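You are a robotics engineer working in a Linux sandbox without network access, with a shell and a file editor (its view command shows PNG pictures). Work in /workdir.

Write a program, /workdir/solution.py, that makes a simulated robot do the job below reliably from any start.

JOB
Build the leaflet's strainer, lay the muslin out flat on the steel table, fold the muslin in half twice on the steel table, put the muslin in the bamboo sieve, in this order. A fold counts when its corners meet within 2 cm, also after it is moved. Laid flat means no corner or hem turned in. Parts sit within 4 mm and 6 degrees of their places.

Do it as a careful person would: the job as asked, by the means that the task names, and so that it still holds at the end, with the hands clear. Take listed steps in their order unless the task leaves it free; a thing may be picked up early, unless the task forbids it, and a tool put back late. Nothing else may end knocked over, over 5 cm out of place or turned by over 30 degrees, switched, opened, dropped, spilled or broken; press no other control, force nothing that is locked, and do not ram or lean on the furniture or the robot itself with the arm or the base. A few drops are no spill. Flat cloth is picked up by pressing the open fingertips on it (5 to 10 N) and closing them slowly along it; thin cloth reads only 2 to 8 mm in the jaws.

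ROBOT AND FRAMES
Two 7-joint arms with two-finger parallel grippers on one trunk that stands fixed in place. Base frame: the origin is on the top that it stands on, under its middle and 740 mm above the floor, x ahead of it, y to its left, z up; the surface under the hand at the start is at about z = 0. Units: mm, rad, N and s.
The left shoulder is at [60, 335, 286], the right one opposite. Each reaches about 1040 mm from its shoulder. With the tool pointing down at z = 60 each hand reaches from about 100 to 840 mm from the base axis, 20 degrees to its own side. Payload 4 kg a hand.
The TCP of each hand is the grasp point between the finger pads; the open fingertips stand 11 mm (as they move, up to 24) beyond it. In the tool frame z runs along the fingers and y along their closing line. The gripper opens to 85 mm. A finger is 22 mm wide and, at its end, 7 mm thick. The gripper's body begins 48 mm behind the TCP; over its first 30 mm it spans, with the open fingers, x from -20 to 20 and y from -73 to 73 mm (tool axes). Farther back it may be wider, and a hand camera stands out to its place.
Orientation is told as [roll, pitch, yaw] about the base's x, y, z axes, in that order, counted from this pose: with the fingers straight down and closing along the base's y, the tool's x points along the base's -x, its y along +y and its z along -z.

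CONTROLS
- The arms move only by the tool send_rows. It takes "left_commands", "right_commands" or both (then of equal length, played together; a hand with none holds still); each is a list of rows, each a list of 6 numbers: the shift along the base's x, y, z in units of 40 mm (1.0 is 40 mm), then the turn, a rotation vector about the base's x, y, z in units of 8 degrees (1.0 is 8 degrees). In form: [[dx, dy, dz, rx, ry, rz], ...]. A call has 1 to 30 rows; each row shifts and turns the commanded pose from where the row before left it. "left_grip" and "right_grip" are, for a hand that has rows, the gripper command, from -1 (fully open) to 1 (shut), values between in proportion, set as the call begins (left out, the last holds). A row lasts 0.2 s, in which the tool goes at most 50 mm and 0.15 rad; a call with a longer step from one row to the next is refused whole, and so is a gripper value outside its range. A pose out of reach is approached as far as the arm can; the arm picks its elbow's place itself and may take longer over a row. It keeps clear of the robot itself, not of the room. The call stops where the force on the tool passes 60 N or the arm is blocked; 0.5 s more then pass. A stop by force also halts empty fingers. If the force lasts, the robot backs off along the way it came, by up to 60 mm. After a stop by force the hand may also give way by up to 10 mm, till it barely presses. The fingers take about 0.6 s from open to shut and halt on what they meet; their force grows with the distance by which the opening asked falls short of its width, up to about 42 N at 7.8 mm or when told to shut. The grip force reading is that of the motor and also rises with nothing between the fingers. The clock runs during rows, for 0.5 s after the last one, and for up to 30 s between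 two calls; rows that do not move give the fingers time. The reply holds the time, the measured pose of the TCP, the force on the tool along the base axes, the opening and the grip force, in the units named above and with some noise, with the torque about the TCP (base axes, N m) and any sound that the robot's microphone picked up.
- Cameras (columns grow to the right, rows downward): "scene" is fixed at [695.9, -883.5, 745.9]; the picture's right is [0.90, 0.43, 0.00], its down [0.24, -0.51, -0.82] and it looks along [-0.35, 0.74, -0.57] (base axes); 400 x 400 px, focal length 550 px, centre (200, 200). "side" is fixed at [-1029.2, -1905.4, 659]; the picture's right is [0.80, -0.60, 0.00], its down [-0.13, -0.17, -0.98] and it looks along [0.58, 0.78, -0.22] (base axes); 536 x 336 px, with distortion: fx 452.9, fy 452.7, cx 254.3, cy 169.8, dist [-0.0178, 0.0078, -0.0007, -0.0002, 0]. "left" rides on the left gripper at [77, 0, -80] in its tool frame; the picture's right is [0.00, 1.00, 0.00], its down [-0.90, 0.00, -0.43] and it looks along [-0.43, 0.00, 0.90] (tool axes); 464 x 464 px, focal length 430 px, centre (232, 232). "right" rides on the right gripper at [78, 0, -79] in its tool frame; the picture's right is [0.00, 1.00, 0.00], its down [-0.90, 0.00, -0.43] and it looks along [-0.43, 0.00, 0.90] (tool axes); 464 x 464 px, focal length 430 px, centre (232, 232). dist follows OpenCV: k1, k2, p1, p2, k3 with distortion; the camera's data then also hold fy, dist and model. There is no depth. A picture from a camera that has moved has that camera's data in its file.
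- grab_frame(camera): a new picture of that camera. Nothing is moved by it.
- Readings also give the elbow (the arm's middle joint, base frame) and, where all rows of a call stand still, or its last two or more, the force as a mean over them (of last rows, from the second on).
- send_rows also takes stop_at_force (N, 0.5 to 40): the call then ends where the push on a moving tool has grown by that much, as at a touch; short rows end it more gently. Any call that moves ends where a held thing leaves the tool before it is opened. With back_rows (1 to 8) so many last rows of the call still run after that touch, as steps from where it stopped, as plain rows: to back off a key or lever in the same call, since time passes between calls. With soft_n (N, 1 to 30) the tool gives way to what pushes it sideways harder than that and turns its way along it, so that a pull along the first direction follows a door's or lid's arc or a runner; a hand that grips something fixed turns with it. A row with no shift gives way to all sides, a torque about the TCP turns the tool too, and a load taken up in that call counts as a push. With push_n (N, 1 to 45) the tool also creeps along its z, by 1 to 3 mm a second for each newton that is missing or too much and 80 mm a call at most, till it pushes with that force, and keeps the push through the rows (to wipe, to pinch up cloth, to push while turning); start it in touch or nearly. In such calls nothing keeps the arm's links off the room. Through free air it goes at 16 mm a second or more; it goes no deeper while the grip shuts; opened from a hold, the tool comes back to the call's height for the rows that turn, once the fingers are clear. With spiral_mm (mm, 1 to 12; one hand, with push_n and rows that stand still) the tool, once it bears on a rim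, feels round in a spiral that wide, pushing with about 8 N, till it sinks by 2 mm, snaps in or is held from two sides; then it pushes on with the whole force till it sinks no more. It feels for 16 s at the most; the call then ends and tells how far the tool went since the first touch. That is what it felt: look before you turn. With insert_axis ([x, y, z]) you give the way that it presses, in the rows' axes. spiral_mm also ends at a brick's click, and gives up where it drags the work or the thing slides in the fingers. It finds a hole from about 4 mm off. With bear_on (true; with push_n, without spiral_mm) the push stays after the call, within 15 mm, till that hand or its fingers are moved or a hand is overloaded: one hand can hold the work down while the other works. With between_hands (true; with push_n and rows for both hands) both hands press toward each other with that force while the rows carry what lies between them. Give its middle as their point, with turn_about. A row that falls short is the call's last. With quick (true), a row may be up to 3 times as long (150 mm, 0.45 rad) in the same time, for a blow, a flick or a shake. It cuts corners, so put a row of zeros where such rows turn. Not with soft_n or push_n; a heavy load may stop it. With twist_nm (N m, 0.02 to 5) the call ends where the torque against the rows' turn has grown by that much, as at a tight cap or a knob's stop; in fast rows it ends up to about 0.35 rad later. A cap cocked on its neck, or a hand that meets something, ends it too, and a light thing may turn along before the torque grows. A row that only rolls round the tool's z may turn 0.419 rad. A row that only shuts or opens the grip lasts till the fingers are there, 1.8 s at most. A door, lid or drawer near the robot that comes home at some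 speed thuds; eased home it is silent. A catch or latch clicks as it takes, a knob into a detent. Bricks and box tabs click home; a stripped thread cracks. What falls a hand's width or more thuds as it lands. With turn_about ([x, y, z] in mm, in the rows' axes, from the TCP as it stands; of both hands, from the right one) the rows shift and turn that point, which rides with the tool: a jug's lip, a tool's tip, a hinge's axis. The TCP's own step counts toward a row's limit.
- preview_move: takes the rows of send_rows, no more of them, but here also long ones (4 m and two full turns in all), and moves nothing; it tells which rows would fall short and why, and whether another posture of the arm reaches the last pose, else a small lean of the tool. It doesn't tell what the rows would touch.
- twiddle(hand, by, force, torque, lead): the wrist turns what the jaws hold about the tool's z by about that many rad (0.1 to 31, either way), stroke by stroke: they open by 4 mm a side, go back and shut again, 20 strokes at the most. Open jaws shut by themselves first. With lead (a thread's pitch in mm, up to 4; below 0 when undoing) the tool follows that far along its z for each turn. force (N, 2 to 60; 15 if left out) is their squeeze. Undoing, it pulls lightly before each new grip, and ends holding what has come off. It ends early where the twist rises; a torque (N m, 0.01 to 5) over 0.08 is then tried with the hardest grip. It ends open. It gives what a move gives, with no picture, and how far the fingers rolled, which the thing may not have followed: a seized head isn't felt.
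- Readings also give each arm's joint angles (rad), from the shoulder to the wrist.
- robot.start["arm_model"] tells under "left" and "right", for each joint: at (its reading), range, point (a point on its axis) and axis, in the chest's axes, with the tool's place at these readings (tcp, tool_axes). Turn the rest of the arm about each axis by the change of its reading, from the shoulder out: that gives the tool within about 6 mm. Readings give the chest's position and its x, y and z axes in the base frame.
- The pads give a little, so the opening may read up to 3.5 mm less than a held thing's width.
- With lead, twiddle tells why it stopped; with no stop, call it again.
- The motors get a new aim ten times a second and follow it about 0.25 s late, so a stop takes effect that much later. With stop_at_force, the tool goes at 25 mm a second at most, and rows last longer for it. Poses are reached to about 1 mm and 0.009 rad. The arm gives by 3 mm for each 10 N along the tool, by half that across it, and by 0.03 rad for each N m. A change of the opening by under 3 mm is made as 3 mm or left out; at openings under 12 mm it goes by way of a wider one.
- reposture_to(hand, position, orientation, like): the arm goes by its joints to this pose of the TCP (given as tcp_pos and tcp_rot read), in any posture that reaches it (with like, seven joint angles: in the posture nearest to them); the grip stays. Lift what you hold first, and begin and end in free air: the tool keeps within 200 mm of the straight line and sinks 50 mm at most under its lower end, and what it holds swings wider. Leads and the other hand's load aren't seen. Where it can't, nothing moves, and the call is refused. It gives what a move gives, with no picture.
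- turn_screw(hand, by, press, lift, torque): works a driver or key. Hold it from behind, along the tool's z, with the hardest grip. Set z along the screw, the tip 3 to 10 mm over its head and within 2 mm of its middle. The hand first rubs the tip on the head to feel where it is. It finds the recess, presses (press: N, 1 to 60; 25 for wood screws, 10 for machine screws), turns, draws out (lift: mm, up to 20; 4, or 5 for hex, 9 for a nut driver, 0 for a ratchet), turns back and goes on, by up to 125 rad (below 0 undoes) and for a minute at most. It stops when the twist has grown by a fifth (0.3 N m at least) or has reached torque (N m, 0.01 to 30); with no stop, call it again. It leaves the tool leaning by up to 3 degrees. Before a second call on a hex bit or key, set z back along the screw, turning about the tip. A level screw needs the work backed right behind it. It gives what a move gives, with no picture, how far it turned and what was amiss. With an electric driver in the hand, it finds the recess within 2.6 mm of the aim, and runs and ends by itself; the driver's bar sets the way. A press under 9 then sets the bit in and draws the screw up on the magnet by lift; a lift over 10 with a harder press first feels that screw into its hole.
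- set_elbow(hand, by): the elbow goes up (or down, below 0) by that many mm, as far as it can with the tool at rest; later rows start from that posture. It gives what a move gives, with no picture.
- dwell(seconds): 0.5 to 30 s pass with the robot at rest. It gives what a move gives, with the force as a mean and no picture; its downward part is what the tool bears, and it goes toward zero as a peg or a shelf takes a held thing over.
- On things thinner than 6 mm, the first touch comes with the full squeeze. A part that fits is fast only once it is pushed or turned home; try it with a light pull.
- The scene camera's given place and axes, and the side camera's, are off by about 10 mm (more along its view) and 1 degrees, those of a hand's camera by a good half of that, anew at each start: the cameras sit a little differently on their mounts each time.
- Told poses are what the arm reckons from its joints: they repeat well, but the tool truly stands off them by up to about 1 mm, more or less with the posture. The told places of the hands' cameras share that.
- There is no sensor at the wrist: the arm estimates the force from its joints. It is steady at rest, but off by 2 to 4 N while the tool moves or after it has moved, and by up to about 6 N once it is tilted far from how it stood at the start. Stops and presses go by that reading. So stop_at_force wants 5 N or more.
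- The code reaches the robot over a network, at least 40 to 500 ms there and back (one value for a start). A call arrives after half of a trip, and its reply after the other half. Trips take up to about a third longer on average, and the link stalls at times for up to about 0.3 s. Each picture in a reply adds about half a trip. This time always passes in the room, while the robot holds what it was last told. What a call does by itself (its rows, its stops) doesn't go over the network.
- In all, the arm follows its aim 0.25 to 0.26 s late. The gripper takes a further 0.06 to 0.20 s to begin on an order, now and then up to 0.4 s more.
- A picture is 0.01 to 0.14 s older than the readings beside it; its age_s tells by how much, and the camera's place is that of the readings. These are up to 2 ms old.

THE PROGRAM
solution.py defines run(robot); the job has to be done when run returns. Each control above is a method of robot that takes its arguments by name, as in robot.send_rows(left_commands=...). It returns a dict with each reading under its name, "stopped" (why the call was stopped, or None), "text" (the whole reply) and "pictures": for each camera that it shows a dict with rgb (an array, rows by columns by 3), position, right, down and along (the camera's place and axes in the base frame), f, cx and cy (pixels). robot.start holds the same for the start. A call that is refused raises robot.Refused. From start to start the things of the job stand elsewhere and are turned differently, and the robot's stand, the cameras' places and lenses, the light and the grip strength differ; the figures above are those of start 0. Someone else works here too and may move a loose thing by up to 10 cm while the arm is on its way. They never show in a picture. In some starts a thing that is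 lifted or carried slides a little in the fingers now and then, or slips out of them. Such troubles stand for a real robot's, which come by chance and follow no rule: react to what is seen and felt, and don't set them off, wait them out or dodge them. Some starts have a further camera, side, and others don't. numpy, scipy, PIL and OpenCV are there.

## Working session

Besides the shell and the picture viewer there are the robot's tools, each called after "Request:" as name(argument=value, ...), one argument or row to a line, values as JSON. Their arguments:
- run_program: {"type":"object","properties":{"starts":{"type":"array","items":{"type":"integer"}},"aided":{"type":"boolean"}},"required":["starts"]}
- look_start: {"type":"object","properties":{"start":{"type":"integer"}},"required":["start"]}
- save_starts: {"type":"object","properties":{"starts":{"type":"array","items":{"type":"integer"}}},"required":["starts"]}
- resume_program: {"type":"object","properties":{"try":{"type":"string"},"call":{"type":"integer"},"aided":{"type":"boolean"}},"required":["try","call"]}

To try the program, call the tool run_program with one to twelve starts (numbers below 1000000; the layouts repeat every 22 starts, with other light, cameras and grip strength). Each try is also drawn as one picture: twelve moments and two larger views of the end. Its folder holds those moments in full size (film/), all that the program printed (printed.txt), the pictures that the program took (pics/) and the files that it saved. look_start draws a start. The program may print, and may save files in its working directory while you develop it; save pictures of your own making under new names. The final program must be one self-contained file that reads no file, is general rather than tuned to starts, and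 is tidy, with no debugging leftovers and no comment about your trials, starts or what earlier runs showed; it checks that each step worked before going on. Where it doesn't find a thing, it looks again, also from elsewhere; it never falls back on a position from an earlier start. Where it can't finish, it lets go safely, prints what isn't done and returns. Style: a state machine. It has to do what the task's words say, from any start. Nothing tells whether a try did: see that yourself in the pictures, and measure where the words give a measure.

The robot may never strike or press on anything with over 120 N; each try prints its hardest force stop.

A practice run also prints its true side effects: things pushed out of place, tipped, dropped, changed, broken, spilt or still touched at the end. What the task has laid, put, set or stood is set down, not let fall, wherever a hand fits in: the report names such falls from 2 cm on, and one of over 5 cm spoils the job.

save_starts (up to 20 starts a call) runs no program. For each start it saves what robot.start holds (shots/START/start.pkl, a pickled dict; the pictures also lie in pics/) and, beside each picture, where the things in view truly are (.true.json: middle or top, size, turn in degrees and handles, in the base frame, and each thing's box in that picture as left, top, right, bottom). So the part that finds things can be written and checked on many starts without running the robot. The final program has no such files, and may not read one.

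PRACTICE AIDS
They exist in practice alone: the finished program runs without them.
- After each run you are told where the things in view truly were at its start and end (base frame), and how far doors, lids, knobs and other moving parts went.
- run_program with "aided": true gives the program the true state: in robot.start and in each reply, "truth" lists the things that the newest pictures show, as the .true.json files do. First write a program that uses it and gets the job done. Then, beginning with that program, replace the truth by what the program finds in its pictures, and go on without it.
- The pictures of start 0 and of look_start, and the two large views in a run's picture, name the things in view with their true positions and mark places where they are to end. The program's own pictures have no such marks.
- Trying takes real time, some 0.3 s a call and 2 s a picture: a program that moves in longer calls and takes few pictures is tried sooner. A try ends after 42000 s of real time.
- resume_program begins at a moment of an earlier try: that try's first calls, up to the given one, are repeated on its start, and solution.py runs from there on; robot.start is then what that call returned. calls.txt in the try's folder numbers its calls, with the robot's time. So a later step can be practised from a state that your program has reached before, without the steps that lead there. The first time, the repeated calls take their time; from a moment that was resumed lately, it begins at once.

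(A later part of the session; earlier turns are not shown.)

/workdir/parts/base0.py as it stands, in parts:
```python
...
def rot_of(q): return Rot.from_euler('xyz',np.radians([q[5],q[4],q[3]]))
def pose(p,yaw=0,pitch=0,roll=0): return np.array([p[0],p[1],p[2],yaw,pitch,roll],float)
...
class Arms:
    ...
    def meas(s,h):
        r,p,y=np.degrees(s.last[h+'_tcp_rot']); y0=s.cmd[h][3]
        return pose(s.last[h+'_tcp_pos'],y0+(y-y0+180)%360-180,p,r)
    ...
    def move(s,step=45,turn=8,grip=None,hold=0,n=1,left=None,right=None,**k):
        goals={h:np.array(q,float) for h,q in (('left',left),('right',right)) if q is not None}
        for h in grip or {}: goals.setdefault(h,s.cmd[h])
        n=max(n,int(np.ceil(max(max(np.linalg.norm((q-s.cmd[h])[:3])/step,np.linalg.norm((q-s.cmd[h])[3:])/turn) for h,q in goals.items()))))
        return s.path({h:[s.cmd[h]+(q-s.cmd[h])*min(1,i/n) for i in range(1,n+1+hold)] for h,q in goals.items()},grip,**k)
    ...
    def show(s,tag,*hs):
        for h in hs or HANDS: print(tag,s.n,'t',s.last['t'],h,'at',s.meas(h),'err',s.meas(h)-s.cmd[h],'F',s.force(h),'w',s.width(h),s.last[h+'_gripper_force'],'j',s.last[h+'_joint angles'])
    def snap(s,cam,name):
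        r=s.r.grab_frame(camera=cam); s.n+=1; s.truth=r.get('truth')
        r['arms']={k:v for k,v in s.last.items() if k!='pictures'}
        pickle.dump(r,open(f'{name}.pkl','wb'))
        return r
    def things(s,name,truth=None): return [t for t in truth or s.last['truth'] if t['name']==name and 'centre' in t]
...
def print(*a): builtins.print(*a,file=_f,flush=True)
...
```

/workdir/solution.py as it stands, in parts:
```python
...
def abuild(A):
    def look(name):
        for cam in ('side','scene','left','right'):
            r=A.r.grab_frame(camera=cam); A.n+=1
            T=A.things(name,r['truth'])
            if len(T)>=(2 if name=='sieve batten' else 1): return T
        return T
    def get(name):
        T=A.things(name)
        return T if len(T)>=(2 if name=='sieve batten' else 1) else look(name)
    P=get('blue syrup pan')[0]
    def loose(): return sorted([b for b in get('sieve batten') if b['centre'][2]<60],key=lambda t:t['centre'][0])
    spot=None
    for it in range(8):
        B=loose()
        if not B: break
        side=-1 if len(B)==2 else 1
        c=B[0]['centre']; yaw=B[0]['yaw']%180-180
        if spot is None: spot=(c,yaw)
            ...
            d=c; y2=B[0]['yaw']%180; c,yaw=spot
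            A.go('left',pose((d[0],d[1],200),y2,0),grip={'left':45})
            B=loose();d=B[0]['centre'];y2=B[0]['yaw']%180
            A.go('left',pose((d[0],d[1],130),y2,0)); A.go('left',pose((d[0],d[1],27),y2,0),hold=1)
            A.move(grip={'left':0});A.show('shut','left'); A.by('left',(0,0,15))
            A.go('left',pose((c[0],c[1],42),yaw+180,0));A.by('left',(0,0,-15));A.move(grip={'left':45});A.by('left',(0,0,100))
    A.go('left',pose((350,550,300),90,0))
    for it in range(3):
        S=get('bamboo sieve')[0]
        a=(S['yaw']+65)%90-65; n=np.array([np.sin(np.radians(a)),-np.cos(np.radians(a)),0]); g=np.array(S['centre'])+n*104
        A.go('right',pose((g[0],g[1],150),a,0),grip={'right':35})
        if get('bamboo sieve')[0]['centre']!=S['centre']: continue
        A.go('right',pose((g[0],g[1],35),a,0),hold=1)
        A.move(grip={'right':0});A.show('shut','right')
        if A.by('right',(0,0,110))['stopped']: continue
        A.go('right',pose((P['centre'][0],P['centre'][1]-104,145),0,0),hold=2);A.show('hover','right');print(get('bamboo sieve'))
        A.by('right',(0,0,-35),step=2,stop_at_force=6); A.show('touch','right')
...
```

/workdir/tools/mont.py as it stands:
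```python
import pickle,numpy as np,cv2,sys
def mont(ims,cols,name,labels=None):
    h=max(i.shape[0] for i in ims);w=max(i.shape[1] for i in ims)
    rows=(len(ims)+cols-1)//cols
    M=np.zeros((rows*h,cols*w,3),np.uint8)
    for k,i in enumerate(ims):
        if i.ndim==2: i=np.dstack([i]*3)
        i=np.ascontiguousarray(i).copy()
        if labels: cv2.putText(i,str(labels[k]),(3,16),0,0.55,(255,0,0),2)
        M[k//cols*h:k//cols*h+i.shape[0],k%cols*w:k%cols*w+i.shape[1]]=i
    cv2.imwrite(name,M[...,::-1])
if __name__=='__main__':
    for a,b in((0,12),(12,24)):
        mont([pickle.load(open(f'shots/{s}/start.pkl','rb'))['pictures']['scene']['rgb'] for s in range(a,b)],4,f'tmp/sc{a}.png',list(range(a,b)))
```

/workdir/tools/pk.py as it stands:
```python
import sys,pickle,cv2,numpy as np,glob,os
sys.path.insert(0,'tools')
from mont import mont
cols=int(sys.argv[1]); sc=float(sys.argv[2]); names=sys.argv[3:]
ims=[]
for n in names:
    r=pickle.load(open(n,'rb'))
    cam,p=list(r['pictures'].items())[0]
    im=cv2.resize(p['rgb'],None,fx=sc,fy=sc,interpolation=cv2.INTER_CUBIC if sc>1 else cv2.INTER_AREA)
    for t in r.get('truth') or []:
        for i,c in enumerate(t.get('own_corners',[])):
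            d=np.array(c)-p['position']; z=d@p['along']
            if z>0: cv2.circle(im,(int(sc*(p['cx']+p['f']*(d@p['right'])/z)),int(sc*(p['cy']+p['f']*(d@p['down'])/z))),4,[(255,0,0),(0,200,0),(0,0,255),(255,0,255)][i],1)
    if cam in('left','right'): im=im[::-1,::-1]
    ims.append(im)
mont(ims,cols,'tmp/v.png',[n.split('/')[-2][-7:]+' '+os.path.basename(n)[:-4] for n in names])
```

View /workdir/tmp/v.png

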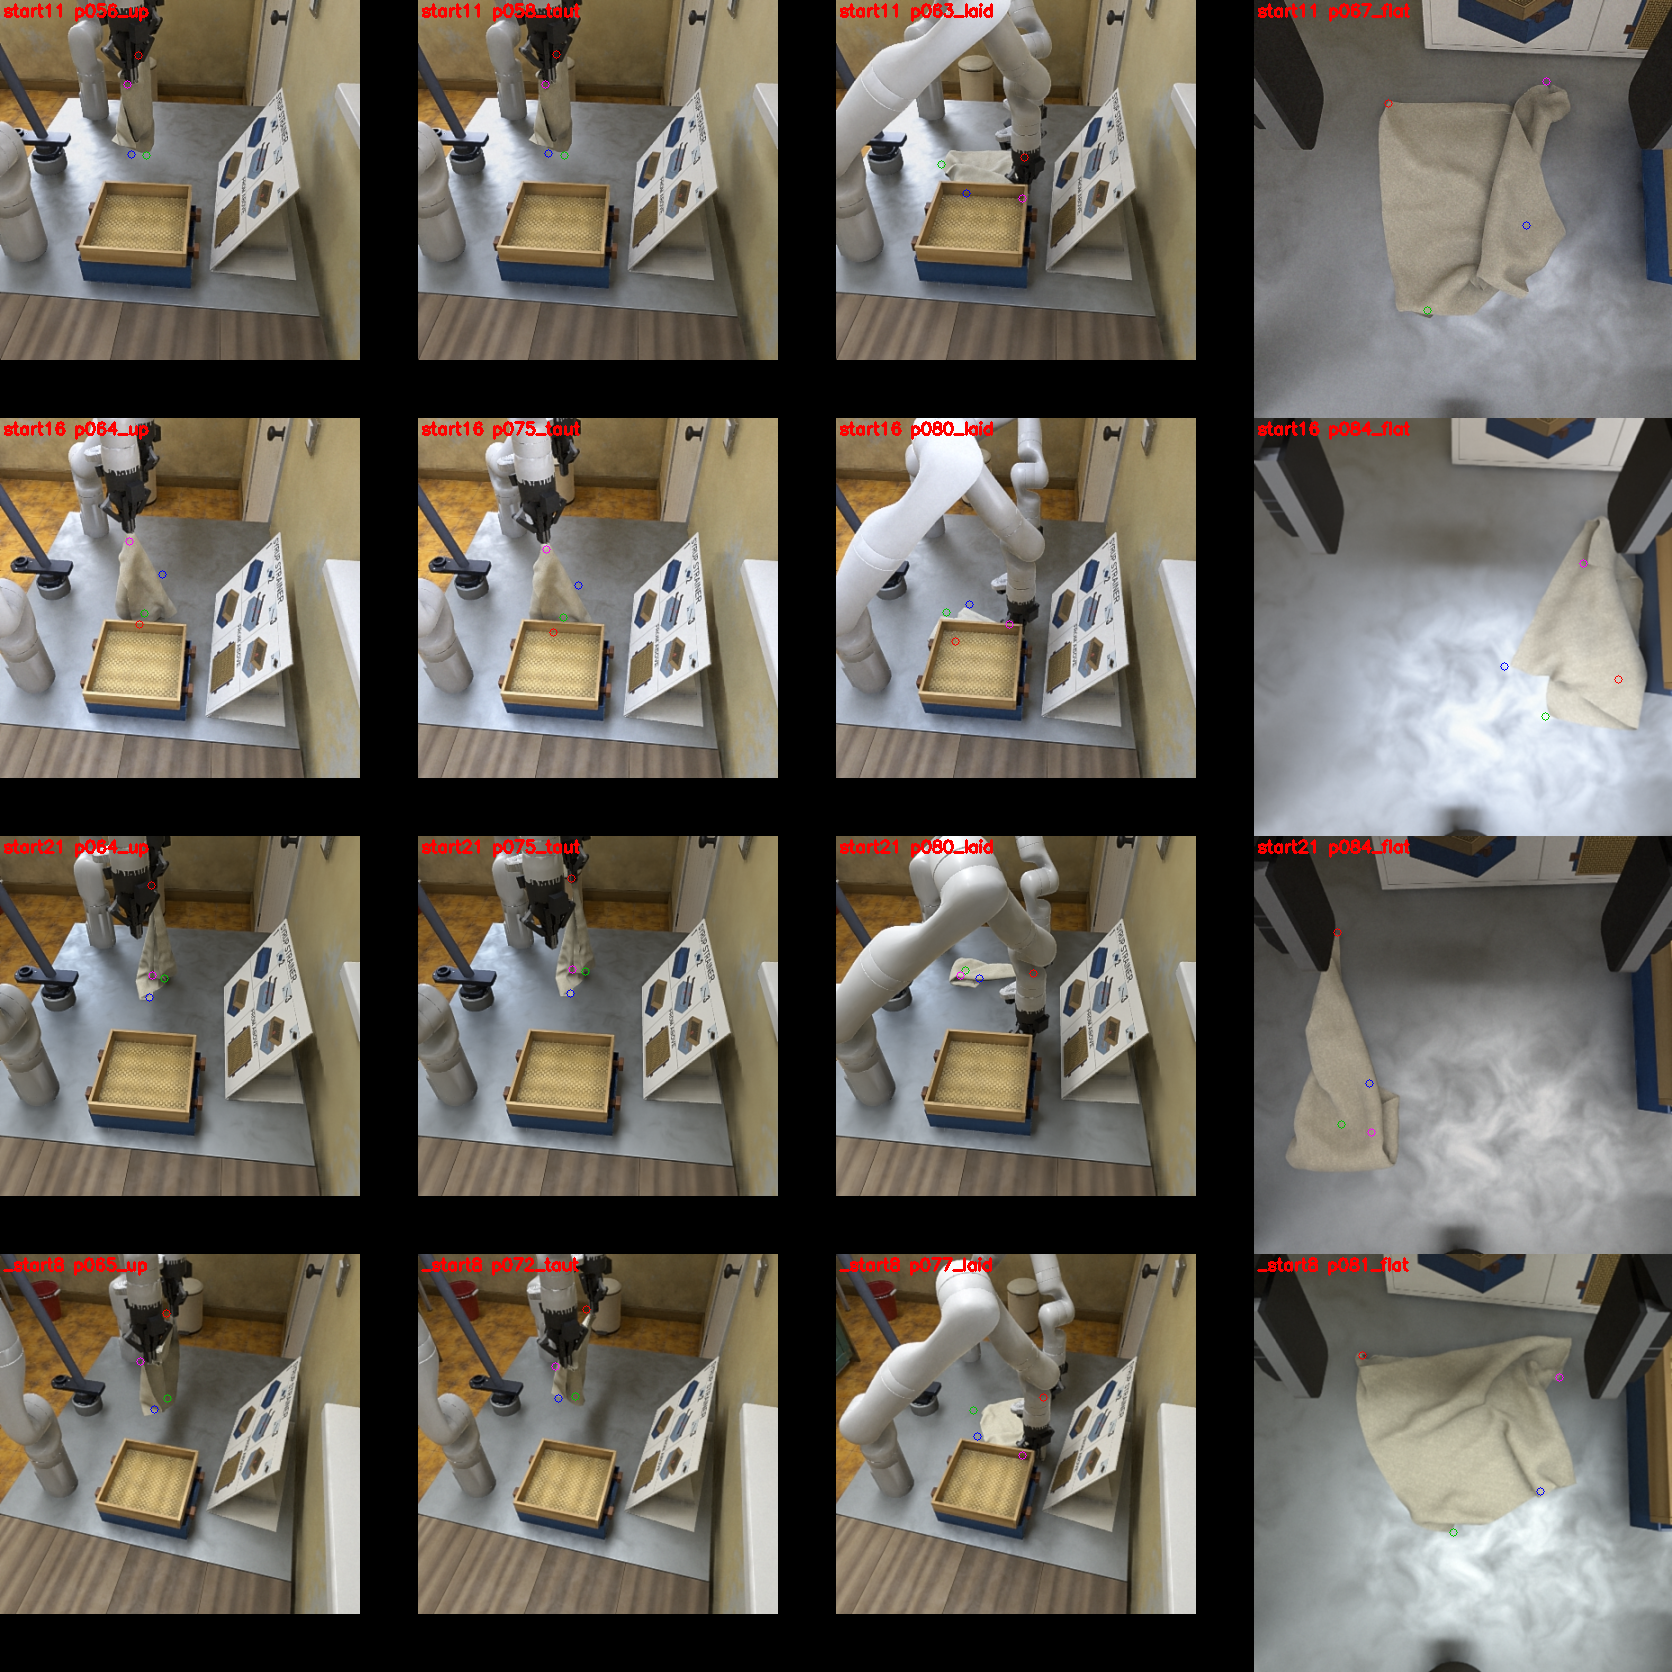

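```bash
cd /workdir; for s in 11 16 21; do echo == $s; sed -n '/^calls/,$p' runs/007_start$s/log.txt | grep -v "stopped stopped"| grep -v "as much as" | sed 's/ j \[.*//; s/err \[[^]]*\]//' | cut -c1-200 | head -19; done; python3 tools/pk.py 2 1.8 runs/007_start{8,11}/p*flat.pkl
```

```text
== 11
calls 40
 41 t 92.9 real 98 [[467.0, -4.0, 4.0], [419.0, 71.0, 1.0], [286.0, -18.0, 1.0], [314.0, -83.0, 3.0]] 62.0 0.24
touch 44 t 98.5 right at [318.9 -69.4  25.7 -19.9   0.1  -0.1]  F [0.1 0.5 0.4] w 40.0 0.6
close 46 t 101.7 right at [318.8 -67.7  26.9 -19.8  -0.1  -0.1]  F [0.6 0.9 6.1] w 2.5 32.4
lift 47 t 102.9 right at [318.7 -70.   31.9 -19.8  -0.1  -0.1]  F [ 0.6 -0.5 -2.4] w 2.5 32.5
 47 t 102.9 real 138 [[467.0, -12.0, 3.0], [419.0, 70.0, 1.0], [282.0, -24.0, 1.0], [323.0, -71.0, 18.0]] 58.0 0.25
touch 51 t 113.0 left at [451.2  -1.9  25.5  80.9   0.   -0.2]  F [-1.6 -0.3  0.3] w 39.6 0.1
close 53 t 116.0 left at [450.6  -2.4  26.6  80.8   0.1  -0.2]  F [-2.3  0.4  6.2] w 1.1 33.1
lift 54 t 117.3 left at [450.5  -1.2  30.4  80.9   0.1  -0.1]  F [-0.6  1.1 -1.8] w 1.1 33.3
 54 t 117.3 real 227 [[448.0, -12.0, 5.0], [433.0, 68.0, 1.0], [282.0, -24.0, 1.0], [323.0, -71.0, 18.0]] 58.0 0.26
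up 56 t 123.1 left at [298.4 109.2 358.3  45.1   0.9  -0.8]  F [  0.6 -16.9  -1.2] w 1.1 32.4
up 56 t 123.1 right at [ 298.7 -109.   360.4  -44.8    0.9    1.1]  F [ 0.3 17.5 -2.6] w 2.5 32.3
 56 t 123.1 real 259 [[290.0, 100.0, 333.0], [307.0, 45.0, 45.0], [286.0, -99.0, 147.0], [302.0, -112.0, 346.0]] 365.0 0.12
stretch 58 t 125.3 left at [298.  110.5 358.9  45.    1.1  -1. ]  F [  1.9 -22.2  -1.6] w 1.4 32.7
stretch 58 t 125.3 right at [ 298.7 -110.6  360.6  -44.8    1.1    1.3]  F [-0.4 22.7 -1.7] w 2.5 33.0
 58 t 125.3 real 270 [[290.0, 102.0, 334.0], [301.0, 46.0, 46.0], [293.0, -97.0, 150.0], [302.0, -114.0, 347.0]] 365.0 0.11
 62 t 131.1 real 300 [[142.0, 100.0, 294.0], [165.0, 45.0, 6.0], [148.0, -102.0, 110.0], [152.0, -113.0, 306.0]] 325.0 0.12
laid 63 t 136.2 left at [435.4 107.9  33.6  45.1   0.7  -0.7]  F [  1.3 -12.3   0. ] w 1.1 32.5
laid 63 t 136.2 right at [ 435.7 -109.    34.6  -44.9    0.7    0.9]  F [-3.2 13.1  0.4] w 2.5 33.1
== 16
calls 48
 49 t 97.7 real 103 [[413.0, -60.0, 3.0], [362.0, 12.0, 2.0], [226.0, -43.0, 1.0], [212.0, -122.0, 1.0]] 65.0 0.23
touch 52 t 103.1 right at [ 224.  -111.    24.4  -47.1   -0.1    0.1]  F [-1.7  0.3  3.7] w 40.7 0.7
close 54 t 106.2 right at [ 223.6 -110.2   26.3  -47.1   -0.1    0.1]  F [-1.3  2.2  6.2] w 1.5 33.4
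lift 55 t 107.3 right at [ 223.7 -111.3   32.1  -47.1   -0.1   -0.1]  F [-2.2  0.7  1.3] w 1.5 33.7
 55 t 107.3 real 149 [[410.0, -63.0, 4.0], [359.0, 11.0, 2.0], [217.0, -51.0, 1.0], [194.0, -137.0, 1.0]] 56.0 0.25
   ! 57 ['left hand out of reach, approached as far as the arm can: row 4 (row 4: joint 1 at its end (1 is at the shoulder); short by 28.0 mm and 0.017 rad)']
   ! 58 ['left hand out of reach, approached as far as the arm can: row 1 (row 1: joint 1 at its end (1 is at the shoulder); short by 8.0 mm and 0.0 rad)']
touch 59 t 116.4 left at [401.2  36.5  99.   85.4   0.9  -0.2]  F [-0.6 -1.   1. ] w 40.0 0.1
close 61 t 119.2 left at [402.1  37.6  92.4  84.9   0.9  -0.2]  F [ 0.9 -1.4  1.2] w 0.0 25.3
lift 62 t 120.3 left at [401.9  36.8 100.3  84.9   0.9  -0.2]  F [-1.  -0.7 -0.1] w 0.0 25.7
 62 t 120.3 real 229 [[410.0, -63.0, 4.0], [359.0, 11.0, 2.0], [217.0, -51.0, 1.0], [194.0, -137.0, 1.0]] 56.0 0.25
up 64 t 125.5 left at [299.2 114.  360.3  45.2  -0.2  -0.2]  F [ 0.1 -0.6  1.8] w 0.0 26.0
up 64 t 125.5 right at [ 298.7 -116.5  358.8  -44.9    0.1   -0.1]  F [-1.8 -0.3  1.5] w 1.5 33.7
 64 t 125.5 real 253 [[290.0, -162.0, 32.0], [293.0, -94.0, 2.0], [304.0, -32.0, 142.0], [280.0, -107.0, 291.0]] 344.0 0.12
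stretch 66 t 127.5 left at [299.9 117.6 360.3  45.2  -0.2  -0.2]  F [-1.2 -0.6  0.3] w 0.0 25.8
stretch 66 t 127.5 right at [ 299.3 -120.1  358.4  -45.     0.1   -0.1]  F [-0.6 -0.6  1.1] w 1.5 33.6
 66 t 127.5 real 260 [[285.0, -160.0, 32.0], [293.0, -94.0, 2.0], [340.0, -58.0, 140.0], [283.0, -106.0, 294.0]] 343.0 0.12
stretch 67 t 129.0 left at [299.6 122.4 360.4  45.2  -0.2  -0.2]  F [-0.1  0.3  1.3] w 0.0 25.7
== 21
calls 48
 49 t 94.1 real 98 [[398.0, -53.0, 1.0], [326.0, 3.0, 2.0], [189.0, -74.0, 1.0], [226.0, -156.0, 1.0]] 53.0 0.25
touch 52 t 98.8 right at [ 232.3 -142.7   24.9  -26.2    0.1   -0.1]  F [0.6 0.6 1.6] w 40.7 0.4
close 54 t 101.3 right at [ 232.9 -141.4   26.1  -26.2    0.     0.3]  F [1.5 0.6 7.5] w 0.0 22.3
   ! 55 ['stopped in row 1 (right hand): the held thing left the tool; the commanded pose is now the measured one']
lift 55 t 102.4 right at [ 232.8 -142.4   32.8  -26.2    0.     0.1]  F [0.4 0.5 0.4] w 0.0 22.2
 55 t 102.4 real 126 [[397.0, -54.0, 1.0], [322.0, -2.0, 2.0], [189.0, -88.0, 1.0], [220.0, -172.0, 1.0]] 50.0 0.26
touch 59 t 111.0 left at [384.1 -52.   24.1  87.3  -0.1   0.2]  F [0.1 0.7 1.7] w 40.3 0.4
close 61 t 113.7 left at [384.  -52.9  25.6  87.2   0.1  -0.1]  F [0.1 1.4 6.2] w 1.5 34.6
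lift 62 t 115.3 left at [383.  -51.9  29.2  87.2   0.    0. ]  F [0.3 0.1 1.1] w 1.5 34.8
 62 t 115.3 real 171 [[383.0, -51.0, 9.0], [336.0, -3.0, 2.0], [196.0, -90.0, 1.0], [228.0, -172.0, 1.0]] 50.0 0.26
up 64 t 120.8 left at [299.2 115.6 356.3  45.1  -0.1   0.4]  F [0.3 0.9 0.7] w 1.5 34.2
up 64 t 120.8 right at [ 299.7 -115.1  359.6  -45.1    0.2   -0.2]  F [-0.8  0.  -0.6] w 0.0 21.6
 64 t 120.8 real 195 [[300.0, 117.0, 336.0], [329.0, 75.0, 40.0], [291.0, 30.0, 1.0], [292.0, 83.0, 43.0]] 336.0 0.11
stretch 66 t 122.4 left at [299.9 119.7 356.5  45.1  -0.1   0.4]  F [-0.2  0.7  0.9] w 1.5 34.1
stretch 66 t 122.4 right at [ 300.  -118.5  359.6  -45.1    0.2   -0.2]  F [-0.8  0.1 -0.3] w 0.0 21.8
 66 t 122.4 real 201 [[301.0, 121.0, 336.0], [331.0, 80.0, 39.0], [291.0, 30.0, 1.0], [292.0, 85.0, 43.0]] 336.0 0.12
stretch 67 t 123.7 left at [299.4 123.6 356.5  45.1  -0.1   0.4]  F [0.3 0.9 0. ] w 1.5 34.7
stretch 67 t 123.7 right at [ 300.7 -122.6  359.6  -45.1    0.2   -0.2]  F [-0.1  0.2 -0.1] w 0.0 22.0
```

View /workdir/tmp/v.png

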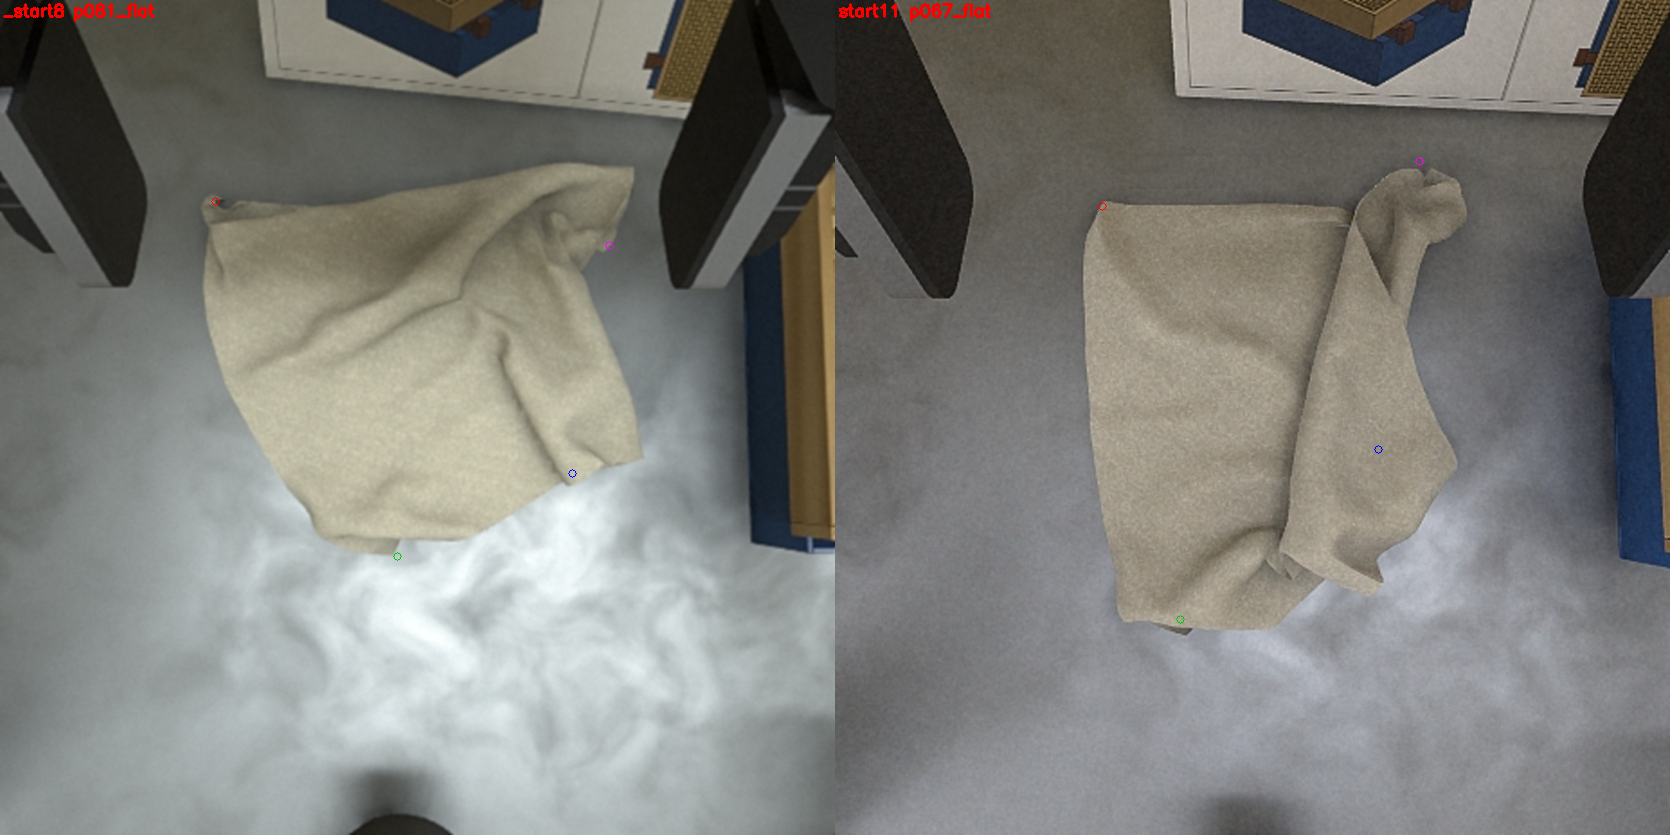

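```bash
cd /workdir; grep "left at" runs/007_start16/log.txt | sed 's/err \[[^]]*\]//' | head -4;  for s in 8 11 16 21; do python3 -c "
import pickle
r=pickle.load(open('runs/007_start$s/done.pkl','rb'))['arms'];print(r['left_joint angles'],r['left_elbow'],r['right_joint angles'],r['right_elbow'])"; done
python3 - <<'E'
import pickle,numpy as np
np.set_printoptions(precision=1,suppress=True,linewidth=200)
for s in range(40):
    st=pickle.load(open(f'/workdir/shots/{s}/start.pkl','rb'))
    o=[]
    for h in('left','right'):
        p=st['pictures'][h]; o+= [np.round(np.array(st[h+'_tcp_rot'])*57.3),np.array(st[h+'_joint angles']),p['position']-st[h+'_tcp_pos'],p['f']]
    if s<16: print(s,*o,p['rgb'].shape,p['cx'],'dist' in p)
E
```

```text
shut 18 t 37.3 left at [590.6 237.5  27.3 135.8   0.1  -0.1]  F [-0.6 -1.5  0.7] w 15.2 33.6 j [2.845, -1.009, 2.354, 1.532, 0.826, 0.955, 0.019]
touch 59 t 116.4 left at [401.2  36.5  99.   85.4   0.9  -0.2]  F [-0.6 -1.   1. ] w 40.0 0.1 j [3.06, -1.176, 1.641, 1.834, 1.208, 1.393, -0.058]
close 61 t 119.2 left at [402.1  37.6  92.4  84.9   0.9  -0.2]  F [ 0.9 -1.4  1.2] w 0.0 25.3 j [3.058, -1.187, 1.649, 1.84, 1.22, 1.386, -0.051]
lift 62 t 120.3 left at [401.9  36.8 100.3  84.9   0.9  -0.2]  F [-1.  -0.7 -0.1] w 0.0 25.7 j [3.058, -1.175, 1.639, 1.831, 1.206, 1.395, -0.045]
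[-0.794, 0.176, -0.855, 1.719, 0.105, 1.658, 3.051] [103.0, 384.0, 701.1] [-0.035, 0.616, -1.134, 1.447, 0.248, 1.593, 2.051] [298.1, -347.0, 633.1]
[-0.791, 0.178, -0.853, 1.717, 0.103, 1.66, 3.051] [104.0, 385.0, 700.9] [0.223, 0.742, -1.054, 1.196, 0.311, 1.669, 1.96] [335.0, -276.1, 600.0]
[2.063, -0.813, 1.216, 1.761, 0.469, 1.908, 2.203] [211.0, 591.0, 579.0] [0.038, 0.6, -1.136, 1.471, 0.227, 1.555, 1.974] [293.0, -329.8, 635.9]
[-1.1, 0.443, -1.48, 1.71, 0.297, 1.721, 2.695] [129.1, 490.0, 669.0] [0.002, 0.567, -1.171, 1.534, 0.201, 1.522, 1.962] [280.8, -339.0, 644.0]
0 [0. 0. 0.] [-0.   0.4 -0.7  1.5  0.2  1.3  2.5] [-76.5  -0.3  79.1] 429.6 [0. 0. 0.] [ 0.3  0.2 -0.4  1.5  0.1  1.5  2.4] [-78.7  -0.6  79.5] 429.6 (464, 464, 3) 232.0 False
1 [0. 0. 0.] [ 0.7  0.5  1.3  1.8 -0.5  1.3 -2.4] [-76.8  -0.7  78.7] 429.6 [-0.  0.  0.] [ 0.8  0.4 -0.   1.4  0.   1.3  2.3] [-77.6  -0.3  79.9] 429.6 (464, 464, 3) 232.0 False
2 [0. 0. 0.] [ 0.   0.3 -0.7  1.4  0.2  1.5  2.5] [-76.6  -0.7  79.3] 429.6 [0. 0. 0.] [-0.   0.4 -0.7  1.5  0.2  1.4  2.5] [-77.2  -0.3  80.1] 429.6 (464, 464, 3) 232.0 False
3 [0. 0. 0.] [-0.9  0.4 -0.1  1.5  0.   1.2 -2.4] [-76.3  -0.4  77.9] 429.6 [ 0.  0. -0.] [-0.2  0.3 -0.8  1.6  0.2  1.3  2.5] [-78.7   0.1  79.4] 429.6 (464, 464, 3) 232.0 False
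4 [0. 0. 0.] [ 0.6  0.6  1.2  1.6 -0.6  1.4 -2.4] [-76.5  -0.6  79.1] 429.6 [0. 0. 0.] [ 0.   0.3 -0.6  1.5  0.2  1.4  2.5] [-77.5  -0.6  79.9] 429.6 (464, 464, 3) 232.0 False
5 [0. 0. 0.] [-0.3  0.4 -0.7  1.5  0.2  1.3  2.7] [-76.8  -0.7  79.3] 429.6 [0. 0. 0.] [ 0.1  0.3 -0.6  1.4  0.2  1.5  2.5] [-77.5  -0.2  80.2] 429.6 (464, 464, 3) 232.0 False
6 [0. 0. 0.] [-0.5  0.4 -1.1  1.4  0.4  1.5  2.6] [-76.6  -0.6  79.3] 429.6 [ 0. -0.  0.] [-0.   0.4 -0.6  1.6  0.2  1.2  2.5] [-77.5   0.   80. ] 429.6 (464, 464, 3) 232.0 False
7 [0. 0. 0.] [-0.6  0.5 -1.2  1.5  0.4  1.4  2.6] [-76.7  -0.9  79.1] 429.6 [0. 0. 0.] [ 0.2  0.4 -0.5  1.5  0.2  1.3  2.4] [-77.6  -0.7  80.2] 429.6 (464, 464, 3) 232.0 False
8 [ 0. -0.  0.] [ 0.5  0.6  1.2  1.5 -0.6  1.4 -2.5] [-76.8  -0.5  79. ] 429.6 [ 0. -0.  0.] [ 0.3  0.5 -0.5  1.4  0.2  1.3  2.4] [-77.8  -0.4  79.8] 429.6 (464, 464, 3) 232.0 False
9 [ 0. -0.  0.] [-0.2  0.3 -0.8  1.4  0.2  1.5  2.5] [-77.   -0.7  79.1] 429.6 [ 0. -0.  0.] [ 0.1  0.4 -0.6  1.5  0.2  1.3  2.4] [-77.7  -0.3  79.8] 429.6 (464, 464, 3) 232.0 False
10 [ 0. -0.  0.] [-0.6  0.6 -1.2  1.6  0.5  1.3  2.5] [-76.9  -0.6  79.1] 429.6 [0. 0. 0.] [ 0.7  0.3  0.   1.4 -0.   1.5  2.4] [-77.4  -0.1  80.1] 429.6 (464, 464, 3) 232.0 False
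11 [ 0. -0. -0.] [ 0.5  0.7  1.2  1.4 -0.6  1.4 -2.4] [-77.2  -0.8  78.8] 429.6 [ 0. -0. -0.] [ 0.   0.4 -0.6  1.5  0.2  1.3  2.4] [-79.4  -0.1  79. ] 429.6 (464, 464, 3) 232.0 False
12 [ 0. -0.  0.] [-0.9  0.6 -1.5  1.6  0.6  1.6  2.5] [-76.7  -0.5  79.1] 429.6 [0. 0. 0.] [ 0.   0.4 -0.6  1.6  0.2  1.3  2.5] [-77.6  -0.1  79.9] 429.6 (464, 464, 3) 232.0 False
13 [0. 0. 0.] [-0.2  0.2 -0.7  1.6  0.1  1.4  2.7] [-76.7  -0.8  79. ] 429.6 [0. 0. 0.] [-0.   0.4 -0.7  1.5  0.2  1.3  2.5] [-77.4  -0.4  80.1] 429.6 (464, 464, 3) 232.0 False
14 [0. 0. 0.] [ 1.   0.5  1.3  1.7 -0.5  1.3 -2.7] [-76.7  -0.5  79.2] 429.6 [0. 0. 0.] [-0.7  0.6 -1.1  1.5  0.5  1.3  2.7] [-77.7  -0.4  80.1] 429.6 (464, 464, 3) 232.0 False
15 [0. 0. 0.] [-0.5  0.4 -1.2  1.6  0.4  1.4  2.4] [-76.7  -0.4  79.2] 429.6 [0. 0. 0.] [ 0.   0.4 -0.6  1.5  0.2  1.3  2.5] [-77.5  -0.2  80. ] 429.6 (464, 464, 3) 232.0 False
```

```bash
cd /workdir; cat parts/base0.py > solution.py; cat >> solution.py <<'E'
SH={'left':np.array([60,335,286.]),'right':np.array([60,-335,286.])}
def az(h,p): return np.degrees(np.arctan2(p[1]-SH[h][1],p[0]-SH[h][0]))
def view(h,c,z,yaw,pitch=25.5):
    q=pose((0,0,0),yaw,pitch); q[:3]=np.array([c[0],c[1],z])-rot_of(q).apply([-77,0,80]); return q
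def home(A,h,q):
    s=-1 if h=='left' else 1
    a=az(h,q[:3]+rot_of(q).apply([0,0,310]))
    A.last=A.r.reposture_to(hand=h,position=[float(v) for v in q[:3]],orientation=[float(v) for v in rot_of(q).as_euler('xyz')],like=[s*np.radians(a),0.2,0,1.6,0,1.3,s*np.radians(q[3]-a-180)])
    A.cmd[h]=q; A.show('home',h); A.cmd[h]=A.meas(h)
def run(robot):
    A=Arms(robot)
    pickle.dump(robot.start,open('start.pkl','wb'))
    B=sorted(A.things('sieve batten'),key=lambda t:t['centre'][0]); S=A.things('bamboo sieve')[0]['centre']; P=A.things('blue syrup pan')[0]['centre']; M=A.things('muslin')[0]['centre']
    home(A,'left',view('left',(450,260),540,120)); home(A,'right',view('right',(400,-300),540,240))
    A.snap('left','s0');A.snap('right','s1')
    A.move(left=view('left',(250,300),540,90),right=view('right',(330,-40),540,270),hold=2);A.show('s')
    A.snap('left','s2');A.snap('right','s3')
    for i,(yaw,z) in enumerate(((90,330),(180,440),(270,330))):
        A.move(left=view('left',S,z+42,yaw),right=view('right',P,z+75,360-yaw),hold=2);A.show('c')
        A.snap('left',f'cl{i}');A.snap('right',f'cr{i}')
    A.move(left=view('left',B[1]['centre'],380,B[1]['yaw']%180+90),right=view('right',M,380,270),hold=2);A.show('b');A.snap('left','b1');A.snap('right','m0')
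    A.move(left=view('left',B[0]['centre'],380,B[0]['yaw']%180+90),right=view('right',np.array(M)+[80,0,0],380,270),hold=2);A.show('b');A.snap('left','b0');A.snap('right','m1')
    if P[0]<300:
        A.move(left=pose((350,200,80),180),right=pose((350,-200,200),450-360,-60),hold=2,grip={'left':40});A.show('g');A.snap('right','g0')
        A.move(left=pose((350,200,80),90),hold=2);A.snap('right','g1')
        A.move(left=pose((350,400,300),90),right=pose((400,-100,200),165,-55),hold=2);A.snap('right','g2')
        A.move(left=pose((200,250,400),225,-30),hold=2);A.snap('left','g3')
E
```

```text
(no output)
```

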